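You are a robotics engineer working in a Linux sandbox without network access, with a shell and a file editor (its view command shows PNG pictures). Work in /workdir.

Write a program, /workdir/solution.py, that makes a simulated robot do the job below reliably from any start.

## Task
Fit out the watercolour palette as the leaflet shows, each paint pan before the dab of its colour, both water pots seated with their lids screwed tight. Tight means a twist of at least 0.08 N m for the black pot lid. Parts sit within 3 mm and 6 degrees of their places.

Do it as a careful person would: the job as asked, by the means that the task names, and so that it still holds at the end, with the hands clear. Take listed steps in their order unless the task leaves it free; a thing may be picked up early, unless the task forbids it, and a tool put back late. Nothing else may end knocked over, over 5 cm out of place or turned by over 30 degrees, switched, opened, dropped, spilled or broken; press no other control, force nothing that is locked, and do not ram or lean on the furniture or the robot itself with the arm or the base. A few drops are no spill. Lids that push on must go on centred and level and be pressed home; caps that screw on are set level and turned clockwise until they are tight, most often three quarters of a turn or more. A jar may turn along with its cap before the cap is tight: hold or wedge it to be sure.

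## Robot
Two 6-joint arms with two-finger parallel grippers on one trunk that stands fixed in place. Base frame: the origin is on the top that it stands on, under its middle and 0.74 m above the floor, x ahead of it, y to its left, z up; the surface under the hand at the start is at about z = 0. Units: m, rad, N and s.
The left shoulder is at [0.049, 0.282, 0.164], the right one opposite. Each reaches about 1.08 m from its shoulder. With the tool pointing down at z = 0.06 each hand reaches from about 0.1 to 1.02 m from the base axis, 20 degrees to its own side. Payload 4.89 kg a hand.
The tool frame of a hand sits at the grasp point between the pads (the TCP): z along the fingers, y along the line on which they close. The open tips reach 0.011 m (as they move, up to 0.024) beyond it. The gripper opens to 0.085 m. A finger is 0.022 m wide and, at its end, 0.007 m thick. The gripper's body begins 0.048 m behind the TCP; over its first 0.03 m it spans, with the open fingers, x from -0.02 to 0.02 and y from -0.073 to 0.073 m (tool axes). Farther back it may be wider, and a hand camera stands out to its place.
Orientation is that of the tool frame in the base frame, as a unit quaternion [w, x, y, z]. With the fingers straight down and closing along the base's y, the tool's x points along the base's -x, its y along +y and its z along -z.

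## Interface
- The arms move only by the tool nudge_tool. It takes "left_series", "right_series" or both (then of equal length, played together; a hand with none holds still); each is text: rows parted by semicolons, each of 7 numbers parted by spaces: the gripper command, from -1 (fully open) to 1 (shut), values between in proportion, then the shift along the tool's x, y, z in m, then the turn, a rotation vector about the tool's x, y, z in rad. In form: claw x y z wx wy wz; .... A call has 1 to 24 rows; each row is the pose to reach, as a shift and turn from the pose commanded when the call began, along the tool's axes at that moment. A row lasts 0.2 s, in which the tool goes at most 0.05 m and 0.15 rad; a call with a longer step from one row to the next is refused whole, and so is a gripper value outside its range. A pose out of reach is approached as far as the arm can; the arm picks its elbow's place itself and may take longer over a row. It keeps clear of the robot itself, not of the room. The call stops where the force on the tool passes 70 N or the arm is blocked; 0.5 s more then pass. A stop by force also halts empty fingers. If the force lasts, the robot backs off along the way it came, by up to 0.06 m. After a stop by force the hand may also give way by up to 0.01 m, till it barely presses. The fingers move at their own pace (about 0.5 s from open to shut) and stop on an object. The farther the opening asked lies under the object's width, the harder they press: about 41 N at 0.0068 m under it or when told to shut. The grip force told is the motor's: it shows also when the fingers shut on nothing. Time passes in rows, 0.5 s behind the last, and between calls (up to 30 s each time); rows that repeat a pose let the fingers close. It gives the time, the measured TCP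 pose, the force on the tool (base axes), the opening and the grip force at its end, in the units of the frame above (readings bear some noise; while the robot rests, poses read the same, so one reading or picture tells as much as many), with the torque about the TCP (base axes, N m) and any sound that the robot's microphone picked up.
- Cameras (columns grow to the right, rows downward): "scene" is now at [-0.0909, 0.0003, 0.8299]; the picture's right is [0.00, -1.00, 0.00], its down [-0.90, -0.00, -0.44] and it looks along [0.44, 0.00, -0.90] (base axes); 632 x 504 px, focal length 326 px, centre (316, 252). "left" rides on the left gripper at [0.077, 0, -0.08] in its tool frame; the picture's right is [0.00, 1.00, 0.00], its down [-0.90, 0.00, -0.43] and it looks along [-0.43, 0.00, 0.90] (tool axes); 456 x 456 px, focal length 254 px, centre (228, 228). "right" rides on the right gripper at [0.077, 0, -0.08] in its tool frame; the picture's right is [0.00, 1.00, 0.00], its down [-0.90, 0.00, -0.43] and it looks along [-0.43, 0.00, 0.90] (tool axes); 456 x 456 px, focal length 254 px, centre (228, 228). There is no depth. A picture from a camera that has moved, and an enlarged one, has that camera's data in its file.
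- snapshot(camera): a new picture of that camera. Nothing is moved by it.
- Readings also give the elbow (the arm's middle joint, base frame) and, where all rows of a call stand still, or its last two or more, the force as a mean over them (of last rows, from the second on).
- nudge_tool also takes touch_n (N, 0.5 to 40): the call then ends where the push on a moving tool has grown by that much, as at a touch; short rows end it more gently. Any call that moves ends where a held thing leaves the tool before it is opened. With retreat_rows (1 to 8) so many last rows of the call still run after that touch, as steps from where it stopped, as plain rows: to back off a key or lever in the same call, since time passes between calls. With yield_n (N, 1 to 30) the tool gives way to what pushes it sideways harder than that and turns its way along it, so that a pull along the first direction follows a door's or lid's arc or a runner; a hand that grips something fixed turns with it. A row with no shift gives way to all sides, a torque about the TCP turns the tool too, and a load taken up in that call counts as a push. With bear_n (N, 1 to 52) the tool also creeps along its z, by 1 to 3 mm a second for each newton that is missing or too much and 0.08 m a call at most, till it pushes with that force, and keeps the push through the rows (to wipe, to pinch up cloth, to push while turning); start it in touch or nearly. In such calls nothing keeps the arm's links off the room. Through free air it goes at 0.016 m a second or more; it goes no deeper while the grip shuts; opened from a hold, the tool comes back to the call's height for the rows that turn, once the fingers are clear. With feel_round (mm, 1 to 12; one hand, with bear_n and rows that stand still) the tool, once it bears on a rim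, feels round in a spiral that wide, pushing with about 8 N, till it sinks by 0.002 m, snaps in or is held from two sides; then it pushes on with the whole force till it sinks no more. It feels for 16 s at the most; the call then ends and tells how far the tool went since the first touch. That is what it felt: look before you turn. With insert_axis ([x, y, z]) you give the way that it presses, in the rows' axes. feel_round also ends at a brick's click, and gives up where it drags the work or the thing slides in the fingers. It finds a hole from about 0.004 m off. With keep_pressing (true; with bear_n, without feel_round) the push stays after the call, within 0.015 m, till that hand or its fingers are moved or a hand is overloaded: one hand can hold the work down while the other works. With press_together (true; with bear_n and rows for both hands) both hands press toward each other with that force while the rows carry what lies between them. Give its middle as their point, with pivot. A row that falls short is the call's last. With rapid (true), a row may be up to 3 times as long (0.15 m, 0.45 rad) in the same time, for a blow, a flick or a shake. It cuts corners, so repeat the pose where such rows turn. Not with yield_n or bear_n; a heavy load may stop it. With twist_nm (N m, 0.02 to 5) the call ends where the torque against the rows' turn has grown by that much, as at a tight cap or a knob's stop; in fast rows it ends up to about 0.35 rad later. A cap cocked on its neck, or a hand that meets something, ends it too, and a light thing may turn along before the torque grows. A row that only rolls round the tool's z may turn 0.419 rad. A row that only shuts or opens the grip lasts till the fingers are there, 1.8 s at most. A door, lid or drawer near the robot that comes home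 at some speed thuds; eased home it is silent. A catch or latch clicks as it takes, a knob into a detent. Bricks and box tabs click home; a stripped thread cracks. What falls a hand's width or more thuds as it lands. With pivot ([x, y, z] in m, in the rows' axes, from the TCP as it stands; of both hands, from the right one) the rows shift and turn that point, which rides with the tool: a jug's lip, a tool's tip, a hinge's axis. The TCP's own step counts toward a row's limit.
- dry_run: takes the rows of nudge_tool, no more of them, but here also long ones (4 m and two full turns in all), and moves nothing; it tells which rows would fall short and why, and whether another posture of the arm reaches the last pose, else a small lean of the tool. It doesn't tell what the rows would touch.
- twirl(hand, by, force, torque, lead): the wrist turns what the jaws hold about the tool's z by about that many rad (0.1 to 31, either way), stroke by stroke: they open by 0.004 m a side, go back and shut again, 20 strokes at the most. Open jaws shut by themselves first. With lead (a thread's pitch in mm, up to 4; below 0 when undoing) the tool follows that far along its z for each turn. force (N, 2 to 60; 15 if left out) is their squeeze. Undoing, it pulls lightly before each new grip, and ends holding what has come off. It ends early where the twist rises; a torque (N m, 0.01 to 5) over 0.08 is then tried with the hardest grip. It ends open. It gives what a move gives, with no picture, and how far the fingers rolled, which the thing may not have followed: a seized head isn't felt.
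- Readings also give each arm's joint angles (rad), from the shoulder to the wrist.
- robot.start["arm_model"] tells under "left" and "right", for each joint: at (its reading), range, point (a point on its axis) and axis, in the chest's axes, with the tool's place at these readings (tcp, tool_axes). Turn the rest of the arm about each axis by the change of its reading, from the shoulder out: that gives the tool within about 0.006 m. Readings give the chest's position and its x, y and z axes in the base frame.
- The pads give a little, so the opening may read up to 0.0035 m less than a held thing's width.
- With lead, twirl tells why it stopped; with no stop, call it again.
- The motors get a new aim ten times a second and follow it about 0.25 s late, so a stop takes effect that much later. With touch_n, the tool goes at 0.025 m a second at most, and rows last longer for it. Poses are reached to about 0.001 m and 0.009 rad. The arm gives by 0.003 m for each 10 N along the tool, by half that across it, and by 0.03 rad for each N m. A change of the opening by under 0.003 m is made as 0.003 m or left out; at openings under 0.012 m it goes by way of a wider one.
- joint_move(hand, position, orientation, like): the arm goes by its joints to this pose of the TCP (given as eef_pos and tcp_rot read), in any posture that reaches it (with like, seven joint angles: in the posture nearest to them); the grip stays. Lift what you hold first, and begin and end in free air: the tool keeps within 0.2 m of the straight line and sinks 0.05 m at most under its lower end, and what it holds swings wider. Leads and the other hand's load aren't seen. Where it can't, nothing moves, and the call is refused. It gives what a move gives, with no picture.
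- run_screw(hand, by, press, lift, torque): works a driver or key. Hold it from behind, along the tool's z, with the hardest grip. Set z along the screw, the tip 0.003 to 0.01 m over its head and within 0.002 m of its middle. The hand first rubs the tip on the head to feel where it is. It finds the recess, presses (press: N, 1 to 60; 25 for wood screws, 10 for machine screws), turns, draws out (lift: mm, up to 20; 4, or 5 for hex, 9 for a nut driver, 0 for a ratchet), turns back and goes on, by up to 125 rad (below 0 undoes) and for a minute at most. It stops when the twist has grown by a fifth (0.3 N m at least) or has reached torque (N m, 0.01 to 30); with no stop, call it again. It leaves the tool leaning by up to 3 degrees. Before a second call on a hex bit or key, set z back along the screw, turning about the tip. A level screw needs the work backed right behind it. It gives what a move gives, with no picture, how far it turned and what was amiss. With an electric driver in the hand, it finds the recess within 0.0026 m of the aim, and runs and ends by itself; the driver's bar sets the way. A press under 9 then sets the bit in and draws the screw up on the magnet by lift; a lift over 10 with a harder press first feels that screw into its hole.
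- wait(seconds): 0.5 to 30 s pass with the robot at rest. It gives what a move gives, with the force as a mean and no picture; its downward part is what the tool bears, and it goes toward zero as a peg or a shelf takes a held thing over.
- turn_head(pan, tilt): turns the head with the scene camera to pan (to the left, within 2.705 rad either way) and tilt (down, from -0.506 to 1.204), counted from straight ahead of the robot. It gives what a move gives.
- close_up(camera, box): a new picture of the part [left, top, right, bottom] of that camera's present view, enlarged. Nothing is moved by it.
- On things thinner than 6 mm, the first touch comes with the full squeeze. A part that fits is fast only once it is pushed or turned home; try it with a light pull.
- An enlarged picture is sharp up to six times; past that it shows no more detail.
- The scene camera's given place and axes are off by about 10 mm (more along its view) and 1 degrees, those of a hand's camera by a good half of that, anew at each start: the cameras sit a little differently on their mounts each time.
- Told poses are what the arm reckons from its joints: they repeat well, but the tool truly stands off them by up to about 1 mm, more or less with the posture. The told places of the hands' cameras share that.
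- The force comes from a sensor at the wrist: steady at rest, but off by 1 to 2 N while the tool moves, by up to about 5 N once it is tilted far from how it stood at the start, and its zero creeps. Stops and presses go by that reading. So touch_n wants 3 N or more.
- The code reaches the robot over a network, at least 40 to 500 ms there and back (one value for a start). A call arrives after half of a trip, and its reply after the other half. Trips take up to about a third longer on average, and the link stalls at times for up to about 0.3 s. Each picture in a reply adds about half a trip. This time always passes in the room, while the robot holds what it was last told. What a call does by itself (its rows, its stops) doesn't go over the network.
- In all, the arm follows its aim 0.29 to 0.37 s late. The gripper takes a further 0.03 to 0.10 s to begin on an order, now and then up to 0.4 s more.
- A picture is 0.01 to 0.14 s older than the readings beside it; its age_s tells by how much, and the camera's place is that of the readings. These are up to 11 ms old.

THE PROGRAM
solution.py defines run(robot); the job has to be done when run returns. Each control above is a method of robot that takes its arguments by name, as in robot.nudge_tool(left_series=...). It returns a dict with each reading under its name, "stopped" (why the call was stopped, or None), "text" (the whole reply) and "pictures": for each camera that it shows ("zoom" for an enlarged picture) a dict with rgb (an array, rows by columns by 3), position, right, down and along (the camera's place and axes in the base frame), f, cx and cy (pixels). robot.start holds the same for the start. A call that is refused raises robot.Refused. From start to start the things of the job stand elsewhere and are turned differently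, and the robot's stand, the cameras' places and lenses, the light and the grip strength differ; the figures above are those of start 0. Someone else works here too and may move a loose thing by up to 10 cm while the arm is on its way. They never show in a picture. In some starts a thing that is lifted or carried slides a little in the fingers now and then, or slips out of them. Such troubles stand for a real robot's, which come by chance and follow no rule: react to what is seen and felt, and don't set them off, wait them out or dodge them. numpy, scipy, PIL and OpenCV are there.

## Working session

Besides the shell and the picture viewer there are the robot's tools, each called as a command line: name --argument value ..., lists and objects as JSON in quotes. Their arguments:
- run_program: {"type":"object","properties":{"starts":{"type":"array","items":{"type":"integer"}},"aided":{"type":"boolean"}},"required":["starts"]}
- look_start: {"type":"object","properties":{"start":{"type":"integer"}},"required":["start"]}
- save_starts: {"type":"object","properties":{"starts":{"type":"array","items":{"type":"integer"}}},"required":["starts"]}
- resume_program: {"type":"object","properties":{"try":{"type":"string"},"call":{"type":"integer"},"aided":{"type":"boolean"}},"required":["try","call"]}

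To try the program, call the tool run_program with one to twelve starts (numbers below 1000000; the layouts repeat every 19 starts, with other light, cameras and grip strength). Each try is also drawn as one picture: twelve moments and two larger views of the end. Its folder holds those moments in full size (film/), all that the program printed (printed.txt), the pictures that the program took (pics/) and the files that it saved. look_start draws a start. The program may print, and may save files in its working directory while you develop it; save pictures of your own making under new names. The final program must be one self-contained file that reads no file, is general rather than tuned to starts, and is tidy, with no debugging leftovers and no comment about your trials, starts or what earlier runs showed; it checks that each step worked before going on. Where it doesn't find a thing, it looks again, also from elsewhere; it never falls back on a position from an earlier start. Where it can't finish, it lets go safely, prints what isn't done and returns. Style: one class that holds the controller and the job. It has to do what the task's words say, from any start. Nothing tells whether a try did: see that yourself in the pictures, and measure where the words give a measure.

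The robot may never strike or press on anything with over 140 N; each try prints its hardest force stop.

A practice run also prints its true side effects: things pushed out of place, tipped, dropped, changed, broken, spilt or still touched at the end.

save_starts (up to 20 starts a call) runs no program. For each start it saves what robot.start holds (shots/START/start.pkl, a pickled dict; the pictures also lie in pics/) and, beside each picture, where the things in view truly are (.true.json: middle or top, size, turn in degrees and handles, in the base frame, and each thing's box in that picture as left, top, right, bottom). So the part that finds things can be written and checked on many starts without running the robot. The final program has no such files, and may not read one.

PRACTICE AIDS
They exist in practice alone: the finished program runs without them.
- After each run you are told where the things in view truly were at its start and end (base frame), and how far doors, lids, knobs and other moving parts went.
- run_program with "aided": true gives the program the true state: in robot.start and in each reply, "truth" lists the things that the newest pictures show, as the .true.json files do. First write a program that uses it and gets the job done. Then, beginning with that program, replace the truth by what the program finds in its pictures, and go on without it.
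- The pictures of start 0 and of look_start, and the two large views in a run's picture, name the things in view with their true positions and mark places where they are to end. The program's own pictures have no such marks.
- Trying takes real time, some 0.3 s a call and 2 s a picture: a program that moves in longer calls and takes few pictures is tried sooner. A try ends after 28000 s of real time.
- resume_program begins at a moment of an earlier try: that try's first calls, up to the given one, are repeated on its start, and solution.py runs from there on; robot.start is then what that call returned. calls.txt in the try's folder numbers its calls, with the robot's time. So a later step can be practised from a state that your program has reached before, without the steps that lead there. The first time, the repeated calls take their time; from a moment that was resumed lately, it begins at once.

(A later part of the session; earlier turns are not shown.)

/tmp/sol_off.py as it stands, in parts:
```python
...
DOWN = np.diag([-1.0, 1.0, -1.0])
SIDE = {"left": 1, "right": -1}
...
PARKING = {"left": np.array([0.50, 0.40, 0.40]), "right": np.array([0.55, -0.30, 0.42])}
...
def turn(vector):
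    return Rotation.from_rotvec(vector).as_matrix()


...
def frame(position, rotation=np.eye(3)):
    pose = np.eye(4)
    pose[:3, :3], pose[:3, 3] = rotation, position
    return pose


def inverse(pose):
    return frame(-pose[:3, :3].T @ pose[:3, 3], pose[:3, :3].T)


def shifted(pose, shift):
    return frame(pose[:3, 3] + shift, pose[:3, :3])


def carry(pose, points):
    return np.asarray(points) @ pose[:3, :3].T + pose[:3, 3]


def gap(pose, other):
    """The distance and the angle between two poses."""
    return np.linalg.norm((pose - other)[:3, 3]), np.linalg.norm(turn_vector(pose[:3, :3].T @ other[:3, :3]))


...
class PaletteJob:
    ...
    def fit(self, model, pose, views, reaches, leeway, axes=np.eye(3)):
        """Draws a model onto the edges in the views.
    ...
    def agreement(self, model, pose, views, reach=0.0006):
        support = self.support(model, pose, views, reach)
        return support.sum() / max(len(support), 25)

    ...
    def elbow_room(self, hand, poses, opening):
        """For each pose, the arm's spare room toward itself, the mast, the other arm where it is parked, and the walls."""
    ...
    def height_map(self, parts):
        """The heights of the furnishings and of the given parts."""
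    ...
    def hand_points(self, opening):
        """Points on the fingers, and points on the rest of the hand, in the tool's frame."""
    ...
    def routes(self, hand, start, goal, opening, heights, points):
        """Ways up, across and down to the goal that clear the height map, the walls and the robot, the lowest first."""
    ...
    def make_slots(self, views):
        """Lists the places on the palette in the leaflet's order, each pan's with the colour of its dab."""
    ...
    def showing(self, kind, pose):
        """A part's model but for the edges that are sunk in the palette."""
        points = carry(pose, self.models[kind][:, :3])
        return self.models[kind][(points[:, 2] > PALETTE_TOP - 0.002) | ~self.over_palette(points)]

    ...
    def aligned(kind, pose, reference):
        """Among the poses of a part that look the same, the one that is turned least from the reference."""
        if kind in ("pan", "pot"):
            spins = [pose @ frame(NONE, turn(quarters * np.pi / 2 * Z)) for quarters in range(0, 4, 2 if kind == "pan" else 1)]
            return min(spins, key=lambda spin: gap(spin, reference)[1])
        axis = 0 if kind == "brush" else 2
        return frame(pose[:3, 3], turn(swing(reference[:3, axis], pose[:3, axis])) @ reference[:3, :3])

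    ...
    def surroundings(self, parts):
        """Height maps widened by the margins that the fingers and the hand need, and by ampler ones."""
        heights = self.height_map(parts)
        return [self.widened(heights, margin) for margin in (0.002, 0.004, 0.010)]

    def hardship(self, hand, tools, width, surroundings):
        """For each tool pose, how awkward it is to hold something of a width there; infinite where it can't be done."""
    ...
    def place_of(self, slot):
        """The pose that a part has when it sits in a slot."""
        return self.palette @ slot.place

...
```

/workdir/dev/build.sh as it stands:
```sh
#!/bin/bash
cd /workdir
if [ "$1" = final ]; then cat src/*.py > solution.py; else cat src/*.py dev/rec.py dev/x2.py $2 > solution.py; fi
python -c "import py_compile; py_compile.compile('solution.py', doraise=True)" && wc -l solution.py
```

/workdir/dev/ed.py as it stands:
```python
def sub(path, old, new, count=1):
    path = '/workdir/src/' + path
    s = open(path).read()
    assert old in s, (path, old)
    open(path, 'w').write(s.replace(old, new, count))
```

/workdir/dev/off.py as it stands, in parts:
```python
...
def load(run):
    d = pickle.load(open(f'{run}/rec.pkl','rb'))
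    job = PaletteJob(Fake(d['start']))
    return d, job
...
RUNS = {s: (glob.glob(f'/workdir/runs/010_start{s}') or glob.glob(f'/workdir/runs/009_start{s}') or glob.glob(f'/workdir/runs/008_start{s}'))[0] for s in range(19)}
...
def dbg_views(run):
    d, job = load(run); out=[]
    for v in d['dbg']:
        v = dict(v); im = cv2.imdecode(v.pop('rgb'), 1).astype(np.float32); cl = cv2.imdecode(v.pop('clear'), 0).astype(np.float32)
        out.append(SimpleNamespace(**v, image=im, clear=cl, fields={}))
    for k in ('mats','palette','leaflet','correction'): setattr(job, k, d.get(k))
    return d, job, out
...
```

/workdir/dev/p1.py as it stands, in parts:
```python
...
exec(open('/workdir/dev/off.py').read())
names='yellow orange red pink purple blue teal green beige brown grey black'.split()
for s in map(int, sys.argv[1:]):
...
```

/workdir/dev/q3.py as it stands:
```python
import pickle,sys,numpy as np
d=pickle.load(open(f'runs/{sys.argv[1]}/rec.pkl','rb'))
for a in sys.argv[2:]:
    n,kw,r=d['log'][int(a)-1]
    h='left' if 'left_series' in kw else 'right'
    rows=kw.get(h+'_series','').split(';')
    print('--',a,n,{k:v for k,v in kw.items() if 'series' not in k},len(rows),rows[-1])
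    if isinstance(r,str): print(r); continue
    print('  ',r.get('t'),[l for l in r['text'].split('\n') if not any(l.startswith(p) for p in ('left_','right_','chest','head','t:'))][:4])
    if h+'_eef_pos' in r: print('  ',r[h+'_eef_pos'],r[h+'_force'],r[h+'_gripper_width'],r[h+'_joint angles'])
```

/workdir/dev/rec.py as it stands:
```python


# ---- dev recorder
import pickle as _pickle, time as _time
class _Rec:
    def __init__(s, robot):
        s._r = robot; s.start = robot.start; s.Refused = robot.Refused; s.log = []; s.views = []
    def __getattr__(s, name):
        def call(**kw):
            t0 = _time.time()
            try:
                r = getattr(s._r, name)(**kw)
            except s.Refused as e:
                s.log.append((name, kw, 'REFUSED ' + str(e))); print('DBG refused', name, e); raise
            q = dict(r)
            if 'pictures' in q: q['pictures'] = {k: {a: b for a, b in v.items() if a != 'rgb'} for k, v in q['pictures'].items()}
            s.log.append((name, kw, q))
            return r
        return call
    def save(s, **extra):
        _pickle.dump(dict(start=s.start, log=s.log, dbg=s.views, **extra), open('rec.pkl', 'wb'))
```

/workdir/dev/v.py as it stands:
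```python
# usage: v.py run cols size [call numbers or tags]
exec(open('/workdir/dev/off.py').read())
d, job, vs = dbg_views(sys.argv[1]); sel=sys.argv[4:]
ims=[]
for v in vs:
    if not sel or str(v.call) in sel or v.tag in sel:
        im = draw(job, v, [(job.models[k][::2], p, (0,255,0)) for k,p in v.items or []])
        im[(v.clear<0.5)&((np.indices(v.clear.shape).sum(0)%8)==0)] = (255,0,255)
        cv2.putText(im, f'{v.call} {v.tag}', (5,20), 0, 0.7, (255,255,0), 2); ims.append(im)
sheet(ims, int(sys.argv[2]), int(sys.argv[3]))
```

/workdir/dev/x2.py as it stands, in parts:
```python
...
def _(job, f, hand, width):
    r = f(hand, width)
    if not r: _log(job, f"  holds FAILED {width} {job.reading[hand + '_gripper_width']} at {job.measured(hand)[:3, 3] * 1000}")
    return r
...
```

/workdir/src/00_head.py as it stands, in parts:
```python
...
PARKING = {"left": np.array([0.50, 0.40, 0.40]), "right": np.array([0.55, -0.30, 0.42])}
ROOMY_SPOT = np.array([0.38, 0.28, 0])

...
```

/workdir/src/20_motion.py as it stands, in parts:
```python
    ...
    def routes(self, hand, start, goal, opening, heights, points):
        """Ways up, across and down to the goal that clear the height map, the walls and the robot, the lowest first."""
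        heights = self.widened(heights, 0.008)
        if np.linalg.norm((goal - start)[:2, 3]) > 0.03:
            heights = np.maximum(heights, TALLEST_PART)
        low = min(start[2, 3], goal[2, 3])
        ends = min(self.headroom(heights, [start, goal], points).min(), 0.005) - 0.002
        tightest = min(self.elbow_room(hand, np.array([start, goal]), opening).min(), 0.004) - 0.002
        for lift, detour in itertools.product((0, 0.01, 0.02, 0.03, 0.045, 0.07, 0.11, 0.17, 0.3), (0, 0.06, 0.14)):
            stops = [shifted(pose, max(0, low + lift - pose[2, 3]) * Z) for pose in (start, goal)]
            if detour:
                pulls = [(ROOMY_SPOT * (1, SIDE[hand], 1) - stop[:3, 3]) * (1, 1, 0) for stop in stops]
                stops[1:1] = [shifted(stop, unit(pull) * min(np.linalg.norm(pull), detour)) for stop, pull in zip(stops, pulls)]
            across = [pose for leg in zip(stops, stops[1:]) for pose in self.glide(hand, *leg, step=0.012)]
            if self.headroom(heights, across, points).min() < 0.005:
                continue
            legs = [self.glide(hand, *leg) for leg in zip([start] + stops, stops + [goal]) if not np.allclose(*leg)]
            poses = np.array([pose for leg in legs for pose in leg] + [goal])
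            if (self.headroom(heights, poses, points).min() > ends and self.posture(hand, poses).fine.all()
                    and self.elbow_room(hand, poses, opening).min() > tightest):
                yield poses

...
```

View /tmp/v.png

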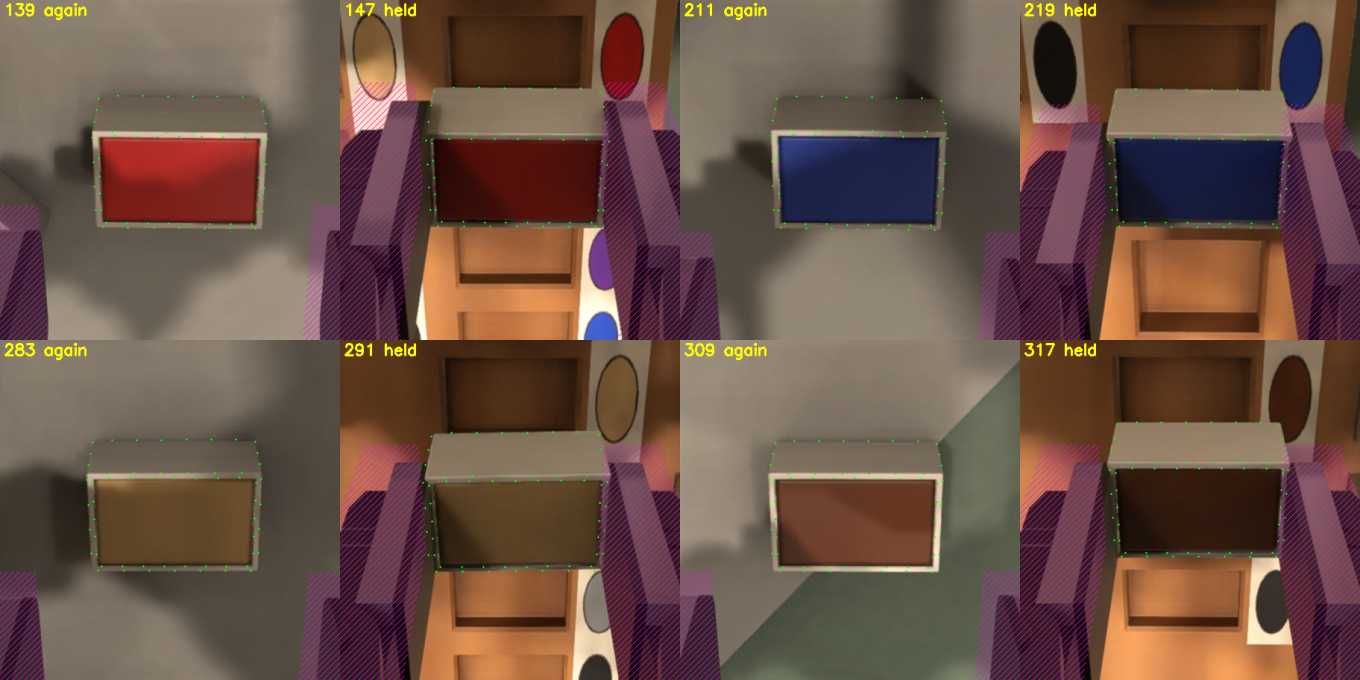

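```bash
cd /workdir; ls; ls shots | head -30; ls shots/0 shots/0/pics; python - <<'E'
import json,glob,collections
keys=collections.Counter(); ex={}
for f in glob.glob('shots/*/pics/*.true.json'):
    j=json.load(open(f))
    L=j if isinstance(j,list) else j.get('things',j)
    for t in L:
        k=(t['name'] if 'pan' not in t['name'] else 'pan',tuple(t.keys())); keys[k]+=1; ex[k]=t
for k,c in keys.items(): print(c,ex[k])
E
```

```text
__pycache__
dev
mont.py
pics
runs
shots
solution.py
src
start0
0
1
10
11
12
13
14
15
16
17
18
2
3
4
5
6
7
8
9
shots/0:
pics
start.pkl

shots/0/pics:
000_left.json
000_left.png
000_left.true.json
000_right.json
000_right.png
000_right.true.json
000_scene.json
000_scene.png
000_scene.true.json
51 {'name': 'studio palette', 'centre': [0.318, -0.015, 0.018], 'size': [0.296, 0.22, 0.036], 'yaw': -90.0, 'tilt': 0, 'foot_top_z': [0.0, 0.036], 'box': [0, 0, 138, 32]}
291 {'name': 'brown paint pan', 'centre': [0.427, 0.435, 0.012], 'size': [0.021, 0.032, 0.015], 'yaw': 91.0, 'tilt': 34, 'foot_top_z': [0.0, 0.024], 'box': [394, 5, 427, 48]}
63 {'name': 'square water pot', 'centre': [0.455, -0.314, 0.028], 'size': [0.036, 0.036, 0.038], 'yaw': -18.0, 'tilt': 0, 'foot_top_z': [0.009, 0.047], 'box': [132, 102, 166, 138]}
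46 {'name': 'white mixing dish', 'centre': [0.498, -0.398, 0.015], 'size': [0.05, 0.05, 0.018], 'yaw': -71.0, 'tilt': 17, 'foot_top_z': [-0.002, 0.033], 'box': [79, 132, 118, 168]}
324 {'name': 'black paint pan', 'centre': [0.269, 0.229, 0.017], 'size': [0.021, 0.032, 0.015], 'yaw': 166.0, 'tilt': 0, 'foot_top_z': [0.009, 0.024]}
44 {'name': 'white mixing dish', 'centre': [0.498, -0.398, 0.015], 'size': [0.05, 0.05, 0.018], 'yaw': -71.0, 'tilt': 17, 'foot_top_z': [-0.002, 0.033]}
51 {'name': 'square water pot', 'centre': [0.455, -0.314, 0.028], 'size': [0.036, 0.036, 0.038], 'yaw': -18.0, 'tilt': 0, 'foot_top_z': [0.009, 0.047]}
6 {'name': 'studio palette', 'centre': [0.301, 0.087, 0.018], 'size': [0.296, 0.22, 0.036], 'yaw': -90.0, 'tilt': 0, 'foot_top_z': [0.0, 0.036]}
6 {'name': 'red watercolour brush', 'centre': [0.198, -0.221, 0.023], 'size': [0.145, 0.012, 0.012], 'yaw': -99.0, 'tilt': 0, 'foot_top_z': [0.017, 0.029], 'box': [381, 281, 434, 292]}
12 {'name': 'red watercolour brush', 'centre': [0.198, -0.221, 0.023], 'size': [0.145, 0.012, 0.012], 'yaw': -99.0, 'tilt': 0, 'foot_top_z': [0.017, 0.029]}
3 {'name': 'blue watercolour brush', 'centre': [0.2, -0.234, 0.023], 'size': [0.145, 0.012, 0.012], 'yaw': -92.0, 'tilt': 0, 'foot_top_z': [0.017, 0.029], 'box': [368, 282, 410, 290]}
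6 {'name': 'blue watercolour brush', 'centre': [0.2, -0.234, 0.023], 'size': [0.145, 0.012, 0.012], 'yaw': -92.0, 'tilt': 0, 'foot_top_z': [0.017, 0.029]}
3 {'name': 'black pot lid', 'centre': [0.25, -0.146, 0.016], 'size': [0.037, 0.037, 0.015], 'yaw': -123.0, 'tilt': 0, 'foot_top_z': [0.009, 0.024], 'box': [358, 265, 369, 277]}
6 {'name': 'black pot lid', 'centre': [0.25, -0.146, 0.016], 'size': [0.037, 0.037, 0.015], 'yaw': -123.0, 'tilt': 0, 'foot_top_z': [0.009, 0.024]}
```

View /workdir/start0/pics/000_scene.png

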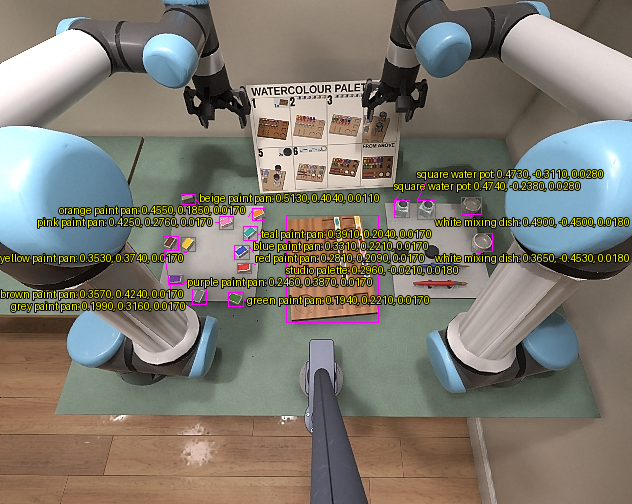

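```bash
cd /workdir; export OMP_NUM_THREADS=1; ls pics | head; cat > dev/b1.py <<'E'
exec(open('/workdir/dev/off.py').read())
np.set_printoptions(precision=1)
for run in sys.argv[1:]:
    d=pickle.load(open(f'runs/{run}/rec.pkl','rb')); last={}
    for k,(n,kw,r) in enumerate(d['log']):
        if not isinstance(r,dict): continue
        pal=[t for t in r.get('truth',[]) if 'palette' in t['name']]
        if pal: P=frame(pal[0]['centre'][:2]+[0.02],turn(np.radians(pal[0]['yaw'])*Z))
        for t in r.get('truth',[]):
            if any(w in t['name'] for w in('brush','lid','dish')):
                loc=carry(inverse(P),np.array(t['centre']))*1000
                key=t['name']+('' if 'brush' in t['name'] else str((loc[0]>77,loc[1]>39)))
                if abs(loc[0])<148 and abs(loc[1])<110 and loc[2]<30: last[key]=(k,loc,round((t['yaw']-pal[0]['yaw'] if pal else np.nan)%360),t['tilt'])
    print(run,len(d['log']),[f"{k.split()[0]+k.split()[-1][:4]} #{v[0]} {v[1]} {v[2]} {v[3]}" for k,v in last.items()])
E
python dev/b1.py $(cd runs; ls -d 01[678]_*)
```

```text
016_start13 809 ['whitenp.F #808 [ 44.9 -72.8   4. ] 280 0']
016_start15 712 ['redbrus #711 [-68.4 -52.   14. ] 0 0', 'whitenp.F #711 [ 44.4 -71.5   4. ] 325 0', 'whitenp.F #711 [109.2 -72.5   4. ] 149 0']
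016_start3 713 ['whitenp.F #712 [ 44.5 -71.6   4. ] 138 0']
016_start5 673 ['whitenp.F #672 [109.2 -72.8   4. ] 105 0']
017_start1 808 ['whitenp.F #807 [111. -72.   4.] 62 0']
017_start2 683 ['whitenp.F #682 [108.9 -72.4   4. ] 38 0']
017_start4 692 ['whitenp.F #691 [110.8 -70.9   4. ] 303 0']
017_start6 718 ['whitenp.F #717 [111.3 -73.1   4. ] 170 0']
017_start7 851 ['whitenp.F #850 [ 45.3 -71.7   4. ] 11 0']
017_start8 821 ['whitenp.F #820 [ 43.1 -72.2   4. ] 32 0']
018_start0 773 ['whitenp.F #772 [110.  -72.9   4. ] 152 0']
018_start10 684 ['whitenp.F #683 [110. -72.   4.] 264 0']
018_start11 717 ['whitenp.F #716 [110.3 -72.9   4. ] 186 0']
018_start12 835 ['whitenp.F #834 [111. -71.   4.] 158 0']
018_start14 716 ['whitenp.F #715 [109. -73.   4.] 123 0']
018_start16 686 ['whitenp.F #685 [111. -71.   4.] 306 0']
018_start17 760 ['whitenp.F #759 [ 44.5 -71.5   4. ] 83 0']
018_start18 645 ['whitenp.F #644 [110.  -73.2   4. ] 312 0']
018_start9 766 ['whitenp.F #765 [ 44.3 -71.9   4. ] 143 0']
```

```bash
cd /workdir; ls runs | head -30; for r in runs/00[1-5]*; do echo $r $(ls $r/pics | grep png | wc -l) $(ls $r | tr '\n' ' '); done; ls /tmp/*.png | head -50; cat mont.py
```

```text
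002_start1
003_start0
004_start0
005_start0
006_start0
007_start0
008_start15
008_start2
009_start0
009_start1
009_start3
009_start4
009_start5
009_start6
009_start7
009_start8
010_start10
010_start11
010_start12
010_start13
010_start14
010_start15
010_start16
010_start17
010_start18
010_start9
011_start0
011_start4
012_start0
013_start0
runs/002_start1 3 pics
runs/003_start0 7 calls.txt film film.png pics printed.txt solution.py
runs/004_start0 11 calls.txt film film.png pics printed.txt solution.py
runs/005_start0 26 calls.txt film film.png log.pkl pics printed.txt solution.py
/tmp/a.png
/tmp/b.png
/tmp/c.png
/tmp/d.png
/tmp/pal.png
/tmp/v.png
import sys, cv2, numpy as np
def mont(ims, cols, w=None):
    H=max(i.shape[0] for i in ims); W=max(i.shape[1] for i in ims)
    rows=(len(ims)+cols-1)//cols
    out=np.zeros((rows*H,cols*W,3),np.uint8)
    for k,i in enumerate(ims):
        r,c=divmod(k,cols); out[r*H:r*H+i.shape[0],c*W:c*W+i.shape[1]]=i
    return out
if __name__=='__main__':
    cols=int(sys.argv[2]); ims=[cv2.imread(f) for f in sys.argv[3:]]
    cv2.imwrite(sys.argv[1],mont(ims,cols))
```

```bash
cd /workdir; ls runs/003_start0/pics/*.png runs/004_start0/pics/*.png; python mont.py /tmp/m.png 6 $(ls runs/003_start0/pics/*.png runs/004_start0/pics/*.png); python -c "
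from PIL import Image
im=Image.open('/tmp/m.png'); im.thumbnail((1500,1500)); im.save('/tmp/m.png')"
```

```text
runs/003_start0/pics/000_left.png
runs/003_start0/pics/000_right.png
runs/003_start0/pics/000_scene.png
runs/003_start0/pics/001_zoom.png
runs/003_start0/pics/002_zoom.png
runs/003_start0/pics/003_zoom.png
runs/003_start0/pics/004_zoom.png
runs/004_start0/pics/000_left.png
runs/004_start0/pics/000_right.png
runs/004_start0/pics/000_scene.png
runs/004_start0/pics/002_zoom.png
runs/004_start0/pics/003_zoom.png
runs/004_start0/pics/004_zoom.png
runs/004_start0/pics/005_zoom.png
runs/004_start0/pics/006_zoom.png
runs/004_start0/pics/007_zoom.png
runs/004_start0/pics/008_zoom.png
runs/004_start0/pics/009_zoom.png
```

View /tmp/m.png

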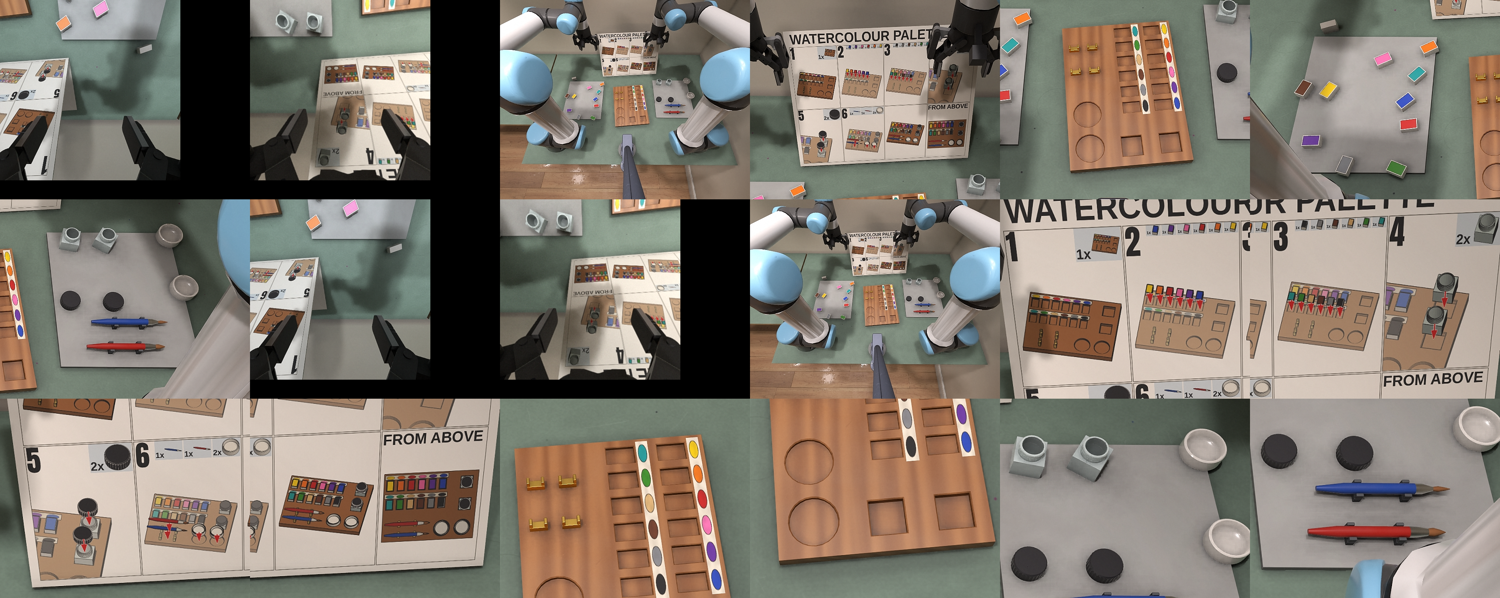

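```bash
cd /workdir; python - <<'E'
import cv2
im=cv2.imread('runs/004_start0/pics/005_zoom.png'); print(im.shape)
c=im[160:380,320:600]; cv2.imwrite('/tmp/m.png',cv2.resize(c,None,fx=5,fy=5,interpolation=cv2.INTER_CUBIC))
E
```

```text
(504, 632, 3)
```

View /tmp/m.png

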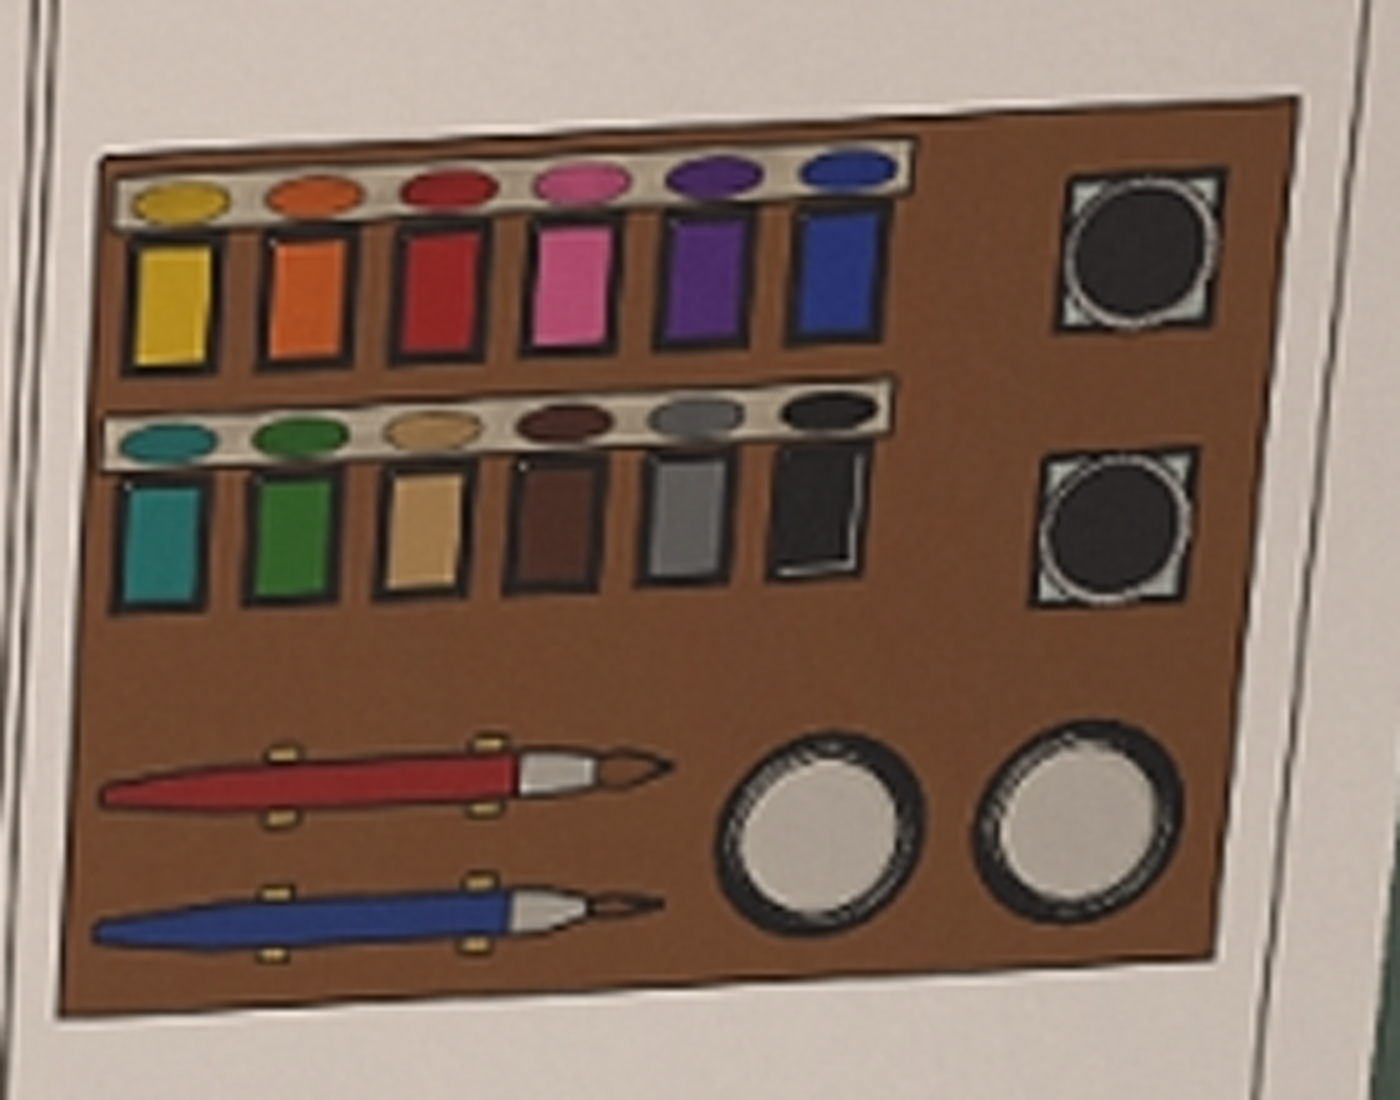

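```bash
cd /workdir; python - <<'E'
import cv2,numpy as np
src=np.float32([(103,158),(1298,98),(1213,958),(60,1018)]); dst=np.float32([(-148,110),(148,110),(148,-110),(-148,-110)])
H=cv2.getPerspectiveTransform(src,dst)
P=dict(red_tail=(101,797),red_tip=(675,765),red_ferrule=(517,774),blue_tail=(94,934),blue_tip=(664,903),blue_ferr=(509,911),restA=(283,787),restB=(486,776),restC=(275,924),restD=(477,913),dish1=(820,834),dish2=(1078,821),lid1=(1141,251),lid2=(1115,528),pan1=(171,305))
for k,p in P.items(): print(k,cv2.perspectiveTransform(np.float32([[p]]),H)[0,0].round(1))
E
```

```text
red_tail [-140.4  -52.3]
red_tip [  5.4 -51.7]
red_ferrule [-34.8 -51.9]
blue_tail [-140.4  -88.2]
blue_tip [  5.3 -87.8]
blue_ferr [-34.4 -87.8]
restA [-94.2 -52.2]
restB [-42.6 -52. ]
restC [-94.2 -88.1]
restD [-42.6 -87.9]
dish1 [ 43.9 -71.8]
dish2 [109.8 -71.9]
lid1 [112.4  73.8]
lid2 [112.3   3.8]
pan1 [-129.2   72.5]
```

```bash
cd /workdir; export OMP_NUM_THREADS=1 OPENBLAS_NUM_THREADS=1; cat > dev/g2.py <<'E'
exec(open('/workdir/dev/off.py').read())
rng=np.random.default_rng(0); tot=bad=0; t0=time.time(); worst=0
for s in map(int,sys.argv[1:]):
    d, job = load(RUNS[s]); r = pickle.load(open(f'/tmp/found{s}.pkl','rb'))
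    job.palette, job.leaflet, job.mats = d['palette'], d['leaflet'], r['mats']; job.walls = pickle.load(open('/tmp/walls.pkl','rb'))[s]
    job.make_slots([]); job.parts = r['found']['left'] + r['found']['right']
    heights=job.height_map(job.parts); opening=0.046; points=np.vstack(job.hand_points(opening)); around=job.surroundings(job.parts)
    for hand in SIDE:
        def pose(base,lean):
            for _ in range(200):
                p=base(); R=turn(lean*rng.random()*turn(rng.random()*6.3*Z)@X)@turn(rng.random()*6.3*Z)@DOWN
                T=frame(np.r_[p[:2],0.04],R)
                if np.isfinite(job.hardship(hand,T[None],0.037,job.surroundings([]) if 0 else around0)[0]): return shifted(T,0.045*Z+0.02*Z*rng.random())
        around0=job.surroundings([])
        for k in range(14):
            a=pose(lambda: job.place_of(job.slots[rng.integers(20)])[:3,3],0.45)
            b=pose(lambda: carry(job.mats[hand],np.r_[rng.uniform(-0.19,0.19,2),0]),1.0)
            for st,go,tag in ((a,b,'ab'),(b,a,'ba'),(a,frame(PARKING[hand],DOWN),'apark'),(b,frame(PARKING[hand],DOWN),'bpark')):
                if st is None or go is None: continue
                t=time.time(); tot+=1; ok=next(job.routes(hand,st,go,opening,heights,points),None) is not None; worst=max(worst,time.time()-t)
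                if not ok:
                    bad+=1; print(s,hand,tag,st[:3,3].round(2),st[:3,2].round(1),go[:3,3].round(2),go[:3,2].round(1),job.elbow_room(hand,np.array([st,go]),opening).round(3))
print(tot,bad,time.time()-t0,worst)
E
ls /tmp/found*.pkl | wc -l; (python dev/g2.py 0 1 2 3 4 5 6 7 8 > /tmp/a.txt & python dev/g2.py 9 10 11 12 13 14 15 16 17 18 > /tmp/b.txt; wait); tail -n 12 /tmp/a.txt /tmp/b.txt
```

```text
19
==> /tmp/a.txt <==
252 0 91.18730878829956 0.01685619354248047

==> /tmp/b.txt <==
15 right bpark [ 0.19 -0.07  0.1 ] [ 0.1  0.1 -1. ] [ 0.55 -0.3   0.42] [ 0.  0. -1.] [-0.     0.026]
280 1 100.48154354095459 0.2718698978424072
```

```bash
cd /workdir; export OMP_NUM_THREADS=1 OPENBLAS_NUM_THREADS=1; sed -i 's/np.r_\[p\[:2\],0.04\]/np.r_[p[:2],0.05]/; s/range(14)/range(40)/' dev/g2.py
(python dev/g2.py 0 1 2 3 4 5 6 7 8 > /tmp/a.txt & python dev/g2.py 9 10 11 12 13 14 15 16 17 18 > /tmp/b.txt; wait); tail -n 8 /tmp/a.txt /tmp/b.txt
python - <<'E'
exec(open('/workdir/dev/ed.py').read())
sub('00_head.py', "ROOMY_SPOT = np.array([0.38, 0.28, 0])", "ROOMY_SPOTS = np.array([[0.38, 0.28, 0], [0.42, 0.02, 0]])  # toward which the left hand makes its detours")
sub('20_motion.py', """        for lift, detour in itertools.product((0, 0.01, 0.02, 0.03, 0.045, 0.07, 0.11, 0.17, 0.3), (0, 0.06, 0.14)):
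""", """        detours = [(0, None)] + list(itertools.product((0.06, 0.14, 0.3), ROOMY_SPOTS * (1, SIDE[hand], 1)))
        for lift, (detour, spot) in itertools.product((0, 0.01, 0.02, 0.03, 0.045, 0.07, 0.11, 0.17, 0.3), detours):
""")
sub('20_motion.py', "pulls = [(ROOMY_SPOT * (1, SIDE[hand], 1) - stop[:3, 3]) * (1, 1, 0) for stop in stops]", "pulls = [(spot - stop[:3, 3]) * (1, 1, 0) for stop in stops]")
E
(python dev/g2.py 0 1 2 3 4 5 6 7 8 > /tmp/a.txt & python dev/g2.py 9 10 11 12 13 14 15 16 17 18 > /tmp/b.txt; wait); tail -n 25 /tmp/a.txt /tmp/b.txt
```

```text
==> /tmp/a.txt <==
4 left ab [ 0.34 -0.02  0.11] [-0.   0.1 -1. ] [0.18 0.16 0.11] [ 0.8  0.1 -0.6] [0.026 0.007]
4 left ba [0.18 0.16 0.11] [ 0.8  0.1 -0.6] [ 0.34 -0.02  0.11] [-0.   0.1 -1. ] [0.007 0.026]
4 left bpark [0.18 0.16 0.11] [ 0.8  0.1 -0.6] [0.5 0.4 0.4] [ 0.  0. -1.] [0.007 0.026]
2880 3 45.16749811172485 0.17844104766845703

==> /tmp/b.txt <==
10 right ab [0.39 0.05 0.1 ] [ 0.1  0.  -1. ] [ 0.42 -0.2   0.1 ] [ 0.5 -0.7 -0.5] [0.026 0.007]
10 right ba [ 0.42 -0.2   0.1 ] [ 0.5 -0.7 -0.5] [0.39 0.05 0.1 ] [ 0.1  0.  -1. ] [0.007 0.026]
13 left ab [ 0.36 -0.15  0.1 ] [-0.   0.1 -1. ] [0.5  0.21 0.11] [ 0.7  0.4 -0.6] [0.026 0.006]
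13 left ba [0.5  0.21 0.11] [ 0.7  0.4 -0.6] [ 0.36 -0.15  0.1 ] [-0.   0.1 -1. ] [0.006 0.026]
18 left ba [0.33 0.59 0.11] [-0.2 -0.7 -0.7] [ 0.15 -0.03  0.1 ] [-0. -0. -1.] [0.026 0.026]
18 right ab [0.36 0.01 0.11] [-0.  -0.1 -1. ] [ 0.29 -0.47  0.11] [-0.3 -0.7 -0.7] [0.026 0.012]
18 right apark [ 0.23 -0.01  0.1 ] [ 0.3  0.1 -1. ] [ 0.55 -0.3   0.42] [ 0.  0. -1.] [0.026 0.025]
3200 7 49.62914276123047 0.31795310974121094
==> /tmp/a.txt <==
4 left ab [ 0.34 -0.02  0.11] [-0.   0.1 -1. ] [0.18 0.16 0.11] [ 0.8  0.1 -0.6] [0.026 0.007]
4 left ba [0.18 0.16 0.11] [ 0.8  0.1 -0.6] [ 0.34 -0.02  0.11] [-0.   0.1 -1. ] [0.007 0.026]
4 left bpark [0.18 0.16 0.11] [ 0.8  0.1 -0.6] [0.5 0.4 0.4] [ 0.  0. -1.] [0.007 0.026]
2880 3 43.707401752471924 0.3579878807067871

==> /tmp/b.txt <==
18 left ba [0.33 0.59 0.11] [-0.2 -0.7 -0.7] [ 0.15 -0.03  0.1 ] [-0. -0. -1.] [0.026 0.026]
18 right ab [0.36 0.01 0.11] [-0.  -0.1 -1. ] [ 0.29 -0.47  0.11] [-0.3 -0.7 -0.7] [0.026 0.012]
3200 2 49.45474052429199 0.3104267120361328
```

```bash
cd /workdir; python dev/q3.py 018_start9 593 594 595 596 597 598 599; grep -n "#596" -B3 -A6 runs/018_start9/log.txt | cut -c1-160
```

```text
-- 593 nudge_tool {} 2 -0.08235 0.00000 0.00000 0.00000 0.00000 0.00000 0.00000
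   750.9 ["right joints allow a turn about the tool's z of: [2.443, -3.491]"]
   [0.195, -0.077, 0.0649] [0.5, 0.6, 0.2] 0.0456 [0.824, -0.072, 0.0, 2.443, 2.377, 1.573, 0.483]
-- 594 nudge_tool {} 4 -0.08235 -0.00018 0.00000 -0.04500 0.00000 0.00000 0.00000
   752.5 ["right joints allow a turn about the tool's z of: [2.443, -3.491]"]
   [0.1946, -0.0774, 0.1097] [0.4, 0.7, 0.2] 0.0461 [0.826, -0.178, 0.0, 2.379, 2.208, 1.573, 0.485]
-- 595 dry_run {} 12 -0.08235 -0.11471 -0.43377 0.02851 -0.03551 -0.03316 0.64114
   None ['every row is in reach']
-- 596 nudge_tool {} 12 -0.08235 -0.11471 -0.43377 0.02851 -0.03551 -0.03316 0.64114
   756.2 ["right joints allow a turn about the tool's z of: [3.142, -2.793]"]
   [0.449, -0.4472, 0.0814] [0.5, 0.9, 0.2] 0.0456 [-0.456, -0.072, 0.0, 2.388, 2.332, 1.518, -0.161]
-- 597 dry_run {} 5 -0.08235 0.00753 -0.00786 -0.00031 0.00312 -0.00091 0.28855
   None ['every row is in reach']
-- 598 nudge_tool {} 5 -0.08235 0.00753 -0.00786 -0.00031 0.00312 -0.00091 0.28855
   758.5 ["right joints allow a turn about the tool's z of: [2.793, -3.142]"]
   [0.4397, -0.4523, 0.0814] [0.5, 0.3, 0.3] 0.0456 [-0.473, -0.094, 0.0, 2.412, 2.337, 1.527, 0.11]
-- 599 wait {'seconds': 0.5} 1 
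   759.5 []
   [0.4397, -0.4522, 0.0814] [0.6, 0.3, 0.3] 0.0456 [-0.473, -0.094, 0.0, 2.41, 2.337, 1.527, 0.11]
157-  750 #592   tighten True zero 0.01 [-0.05, 0.02, 0.1, 0.12, 0.12, 0.14, 0.15]
158-  752 #594   screw [(67.7, [2.9, 0.3, 3.5], 0.03), (67.1, [-0.1, 0.2, 3.8], 0.03), (65.3, [3.0, 0.2, 3.8], 0.01), (65.0, [1.7, 0.9, 0.9], -0.05)]
159-  752 #594 PLAN lid of water pot 2 try 1 lid@[ 441 -450   17] tilt 3 right cost 0.52 w 0.037 lean 3/0 
160:  756 #596   STOP fell short
161:  756 #596   go FAILED right [ 0.44 -0.45  0.08] [ 0.04  0.04 -1.  ]
162:  756 #596   pick FAILED
163:  756 #596 PLAN lid of water pot 2 try 2 lid@[ 441 -450   17] tilt 3 right cost 0.52 w 0.037 lean 3/0 
164-  760 #600   again ag 0.86 d[-0.28 -0.9   0.14] r[-0.3 -0.1 -0. ]
165-  771 #608   held ag [0.73 0.68 0.79 0.78 0.83 0.79] d[-0.01 -0.08 -1.23] r[-0.   4.3 -0. ]
166-  771 #609   palette ag [0.85 0.85] n 171 d[ 0.2  -0.22  0.  ] r[ 0.   0.  -0.1]
167-  777 #613   push 1.7s d[-0.9  0.1 -6.4] r[ 0.1  0.3 -0.1] []
168-  778 #614   press d[-0.89 -0.84  1.77] r[ 0.2 -0.1 -0.2] F [-3.6 -3.   6.5] calls 5
169-  783 #618   again ag 0.91 d[0.25 0.35 0.36] r[ 0.5 -0.3 -0. ]
```

```bash
cd /workdir; export OMP_NUM_THREADS=1 OPENBLAS_NUM_THREADS=1; cat > dev/chk.py <<'E'
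# end-state check of dev runs: truth for pans and pots, refit in the last views for lids, brushes and dishes
exec(open('/workdir/dev/off.py').read())
import re
NAMES='yellow orange red pink purple blue teal green beige brown grey black'.split()
for run in sys.argv[1:]:
    run=run.replace('runs/',''); d,job,vs=dbg_views('runs/'+run); job.make_slots([])
    tr=[r['truth'] for _,_,r in d['log'] if isinstance(r,dict) and r.get('truth')]
    last={}
    for T in tr[-30:]:
        for t in T: last[t['name']]=t
    pal=last['studio palette']; P=frame(pal['centre'][:2]+[0.02],turn(np.radians(pal['yaw'])*Z)); p0=next(t for t in d['start']['truth'] if 'palette' in t['name'])
    e=[np.linalg.norm(np.array(last[n+' paint pan']['centre'])-(P@s.place)[:3,3])*1000 for n,s in zip(NAMES,job.slots)]
    tilt=max(last[n+' paint pan']['tilt'] for n in NAMES)
    views=[v for v in vs if v.tag=='stock'][-3:]; out=[]
    for s in job.slots[14:]:
        place=job.place_of(s); m=job.showing(s.kind,place)
        q=job.fit(m,place,views,(0.003,0.002,0.0015,0.001),[0.005,0.005,0.003,0.1,0.1,0.1]); g=gap(job.aligned(s.kind,q,place),place)
        out.append(f"{s.kind[0]}{g[0]*1000:.1f}/{np.degrees(g[1]):.0f}"+('' if job.agreement(m,q,views,0.0008)>0.7 else '?'))
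    log=open(f'runs/{run}/log.txt').read()
    c={k:len(re.findall(k,log)) for k in ('FEEL','press FAILED','holds FAILED','again FAILED','go FAILED','screw FAILED','palette FAILED','held FAILED','NONE','STOP','SOUND')}
    print(run,f"pans {max(e):.1f} tilt {tilt} pal {np.linalg.norm(np.subtract(pal['centre'],p0['centre']))*1000:.0f}",' '.join(out),'maxtries',max(s.tries for s in d['slots']),{k.replace(' FAILED',''):v for k,v in c.items() if v})
E
(python dev/chk.py runs/016_* runs/017_* > /tmp/a.txt & python dev/chk.py runs/018_* > /tmp/b.txt; wait); cat /tmp/a.txt /tmp/b.txt; dev/build.sh
```

```text
016_start13 pans 1.8 tilt 0 pal 6 l1.1/3 l1.4/3 b0.8/1 b0.7/0 d0.6/0 d0.7/0 maxtries 5 {'FEEL': 8, 'go': 3, 'palette': 1, 'STOP': 10}
016_start15 pans 1.8 tilt 0 pal 5 l0.6/4 l0.4/2 b1.2/0 b0.7/0 d1.1/0 d1.2/0 maxtries 6 {'FEEL': 2, 'go': 3, 'STOP': 3}
016_start3 pans 1.1 tilt 0 pal 9 l0.9/3 l1.1/3 b0.7/0 b0.2/0 d0.7/0 d0.7/0 maxtries 5 {'FEEL': 10, 'go': 1, 'palette': 1, 'STOP': 11}
016_start5 pans 1.1 tilt 0 pal 1 l0.2/3 l0.4/3 b1.3/1 b0.3/0 d1.1/0 d1.1/0 maxtries 5 {'FEEL': 6, 'go': 3, 'STOP': 9}
017_start1 pans 1.1 tilt 0 pal 1 l0.6/2 l0.1/3 b0.5/0 b1.1/0 d1.3/0 d1.4/0 maxtries 4 {'FEEL': 1, 'press': 1, 'holds': 3, 'go': 3, 'STOP': 2}
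017_start2 pans 1.2 tilt 0 pal 51 l0.6/2 l0.5/2 b0.8/1 b0.7/0 d1.3/1 d1.3/1 maxtries 4 {'palette': 1}
017_start4 pans 1.0 tilt 0 pal 1 l1.5/3 l0.9/3 b1.3/0 b1.0/0 d0.7/0 d1.1/0 maxtries 3 {'FEEL': 2, 'holds': 1, 'go': 1}
017_start6 pans 1.7 tilt 0 pal 0 l1.0/3 l1.1/3 b0.9/0 b1.5/0 d0.1/0 d0.5/0 maxtries 4 {'holds': 1, 'go': 1}
017_start7 pans 1.2 tilt 0 pal 5 l0.3/3 l0.4/3 b1.7/0 b2.5/0 d1.4/0 d1.0/0 maxtries 8 {'FEEL': 7, 'again': 1}
017_start8 pans 1.5 tilt 0 pal 0 l1.1/3 l1.2/3 b0.5/0 b1.3/1 d1.0/0 d0.9/0 maxtries 7 {'again': 2, 'go': 1}
018_start0 pans 1.7 tilt 0 pal 1 l0.1/3 l0.2/3 b0.5/0 b1.9/1 d1.4/0 d1.4/0 maxtries 4 {'FEEL': 1, 'go': 1}
018_start10 pans 1.1 tilt 0 pal 3 l1.3/3 l2.0/3 b1.3/0 b1.2/0 d1.0/0 d1.0/0 maxtries 4 {'FEEL': 4, 'go': 1}
018_start11 pans 0.9 tilt 0 pal 1 l0.4/2 l0.4/2 b0.6/0 b0.5/0 d1.4/0 d1.5/0 maxtries 4 {'FEEL': 4, 'holds': 1}
018_start12 pans 1.1 tilt 0 pal 1 l0.5/3 l0.6/3 b0.4/1 b1.0/0 d0.7/0 d0.7/0 maxtries 7 {'FEEL': 1, 'press': 1, 'again': 1}
018_start14 pans 1.1 tilt 0 pal 1 l0.1/3 l0.5/3 b0.8/0 b0.3/0 d0.9/0 d1.2/0 maxtries 4 {'FEEL': 3, 'go': 1}
018_start16 pans 1.1 tilt 0 pal 4 l1.4/3 l1.9/3 b1.1/0 b1.1/0 d0.6/0 d0.7/0 maxtries 4 {'FEEL': 2, 'go': 2}
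018_start17 pans 1.1 tilt 0 pal 1 l0.5/3 l0.7/3 b1.0/0 b1.0/0 d1.0/0 d1.2/0 maxtries 4 {'FEEL': 1, 'holds': 1, 'again': 1, 'go': 4, 'STOP': 1}
018_start18 pans 1.2 tilt 0 pal 1 l0.4/2 l0.7/2 b1.2/0 b1.2/1 d0.7/0 d0.7/0 maxtries 24 {'FEEL': 1, 'go': 23}
018_start9 pans 1.8 tilt 0 pal 1 l0.5/3 l1.0/3 b1.3/1 b1.1/0 d0.7/0 d0.9/0 maxtries 4 {'FEEL': 3, 'holds': 2, 'go': 1, 'STOP': 1}
1789 solution.py
```

```bash
cd /workdir; export OMP_NUM_THREADS=1 OPENBLAS_NUM_THREADS=1; cat > dev/b2.py <<'E'
exec(open('/workdir/dev/off.py').read())
np.set_printoptions(precision=1)
for run in sys.argv[1:]:
    run=run.replace('runs/',''); d,job,vs=dbg_views('runs/'+run); job.make_slots([])
    views=[v for v in vs if v.tag=='stock'][-3:]; out=[]
    for s in job.slots[16:18]:
        place=job.place_of(s); m=job.showing(s.kind,place)
        q=job.fit(m,place,views,(0.003,0.002,0.0015,0.001),[0.005,0.005,0.003,0.1,0.1,0.1])
        k=[i for i,v in enumerate(vs) if v.tag=='again' and v.items[0][0]=='brush' and gap(v.items[0][1],place)[0]<0.012][-1]
        pal=vs[k+1].items[0][1] if vs[k+1].tag=='palette' else job.palette
        out.append(f"final {(inverse(place)@q)[:3,3]*1000} again {(inverse(pal@s.place)@vs[k].items[0][1])[:3,3]*1000}")
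    print(run,' | '.join(out))
E
(python dev/b2.py runs/016_* runs/017_* > /tmp/a.txt & python dev/b2.py runs/018_* > /tmp/b.txt; wait); cat /tmp/a.txt /tmp/b.txt; python dev/v.py runs/018_start18 3 456 421 429 439 535 543 553
```

```text
016_start13 final [-0.3 -0.3  0.7] again [-0.4 -0.7 -0.2] | final [-0.3 -0.5  0.5] again [-0.4 -1.3 -0.4]
016_start15 final [-1.1 -0.3 -0.4] again [-2.5 -1.3 -0.3] | final [-0.2 -0.4 -0.5] again [-1.6 -1.4 -0.3]
016_start3 final [-0.4  0.6  0.3] again [-1.1  0.2 -0.2] | final [-0.   0.1  0.1] again [-1.1 -0.2 -0. ]
016_start5 final [-1.3 -0.2 -0. ] again [-1.2 -0.4 -0.1] | final [-0.2 -0.2  0.2] again [-0.1 -0.3 -0.1]
017_start1 final [ 0.1  0.5 -0.1] again [ 0.   0.4 -0.1] | final [ 0.9 -0.6 -0.3] again [ 0.7 -0.4  0.1]
017_start2 final [-0.7  0.2 -0.4] again [-0.6  0.  -0.1] | final [ 0.1 -0.5 -0.4] again [-0.1 -0.4  0.1]
017_start4 final [-1.1  0.6  0.5] again [-1.1  0.3 -0.1] | final [0.2 0.7 0.6] again [-0.1  0.4 -0.2]
017_start6 final [-0.5 -0.1  0.8] again [-0.3 -0.2 -0.3] | final [1.1 0.3 0.9] again [ 0.6  0.2 -0.3]
017_start7 final [ 1.6 -0.  -0.4] again [ 0.2  0.5 -0.2] | final [ 2.5  0.2 -0.2] again [0.4 0.3 0.1]
017_start8 final [-0.1  0.5  0.1] again [ 0.   0.5 -0.2] | final [-1.3  0.  -0. ] again [-1.2 -0.1 -0. ]
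018_start0 final [ 0.2  0.4 -0.2] again [ 0.2  0.2 -0.2] | final [-1.8 -0.2 -0.8] again [-1.7 -0.1 -0. ]
018_start10 final [0.7 1.  0.6] again [ 0.8  0.6 -0.2] | final [-0.6  0.9  0.4] again [-0.7  0.5 -0. ]
018_start11 final [-0.4 -0.4 -0.2] again [-0.3 -0.5 -0.1] | final [ 0.3 -0.2 -0.3] again [ 0.5 -0.3 -0.1]
018_start12 final [ 0.   0.3 -0.3] again [0.5 0.4 0.2] | final [ 1.  -0.1  0.2] again [ 0.6 -0.2 -0.2]
018_start14 final [-0.2  0.7  0.3] again [-0.1  0.6 -0.2] | final [-0.2  0.   0.2] again [ 0.  -0.2 -0.2]
018_start16 final [-0.3  0.9  0.6] again [-0.5  0.6 -0.1] | final [-0.8  0.5  0.6] again [-0.9  0.1 -0.1]
018_start17 final [-0.9  0.4  0.1] again [-0.7  0.4 -0.2] | final [-0.6  0.6  0.5] again [-0.6  0.3 -0.2]
018_start18 final [ 0.9 -0.1  0.8] again [ 0.9 -0.4 -0.2] | final [0.2 0.9 0.8] again [ 0.2  0.5 -0.1]
018_start9 final [1.  0.6 0.6] again [ 1.1  0.4 -0.3] | final [-0.3  0.8  0.7] again [-0.1  0.4 -0.1]
```

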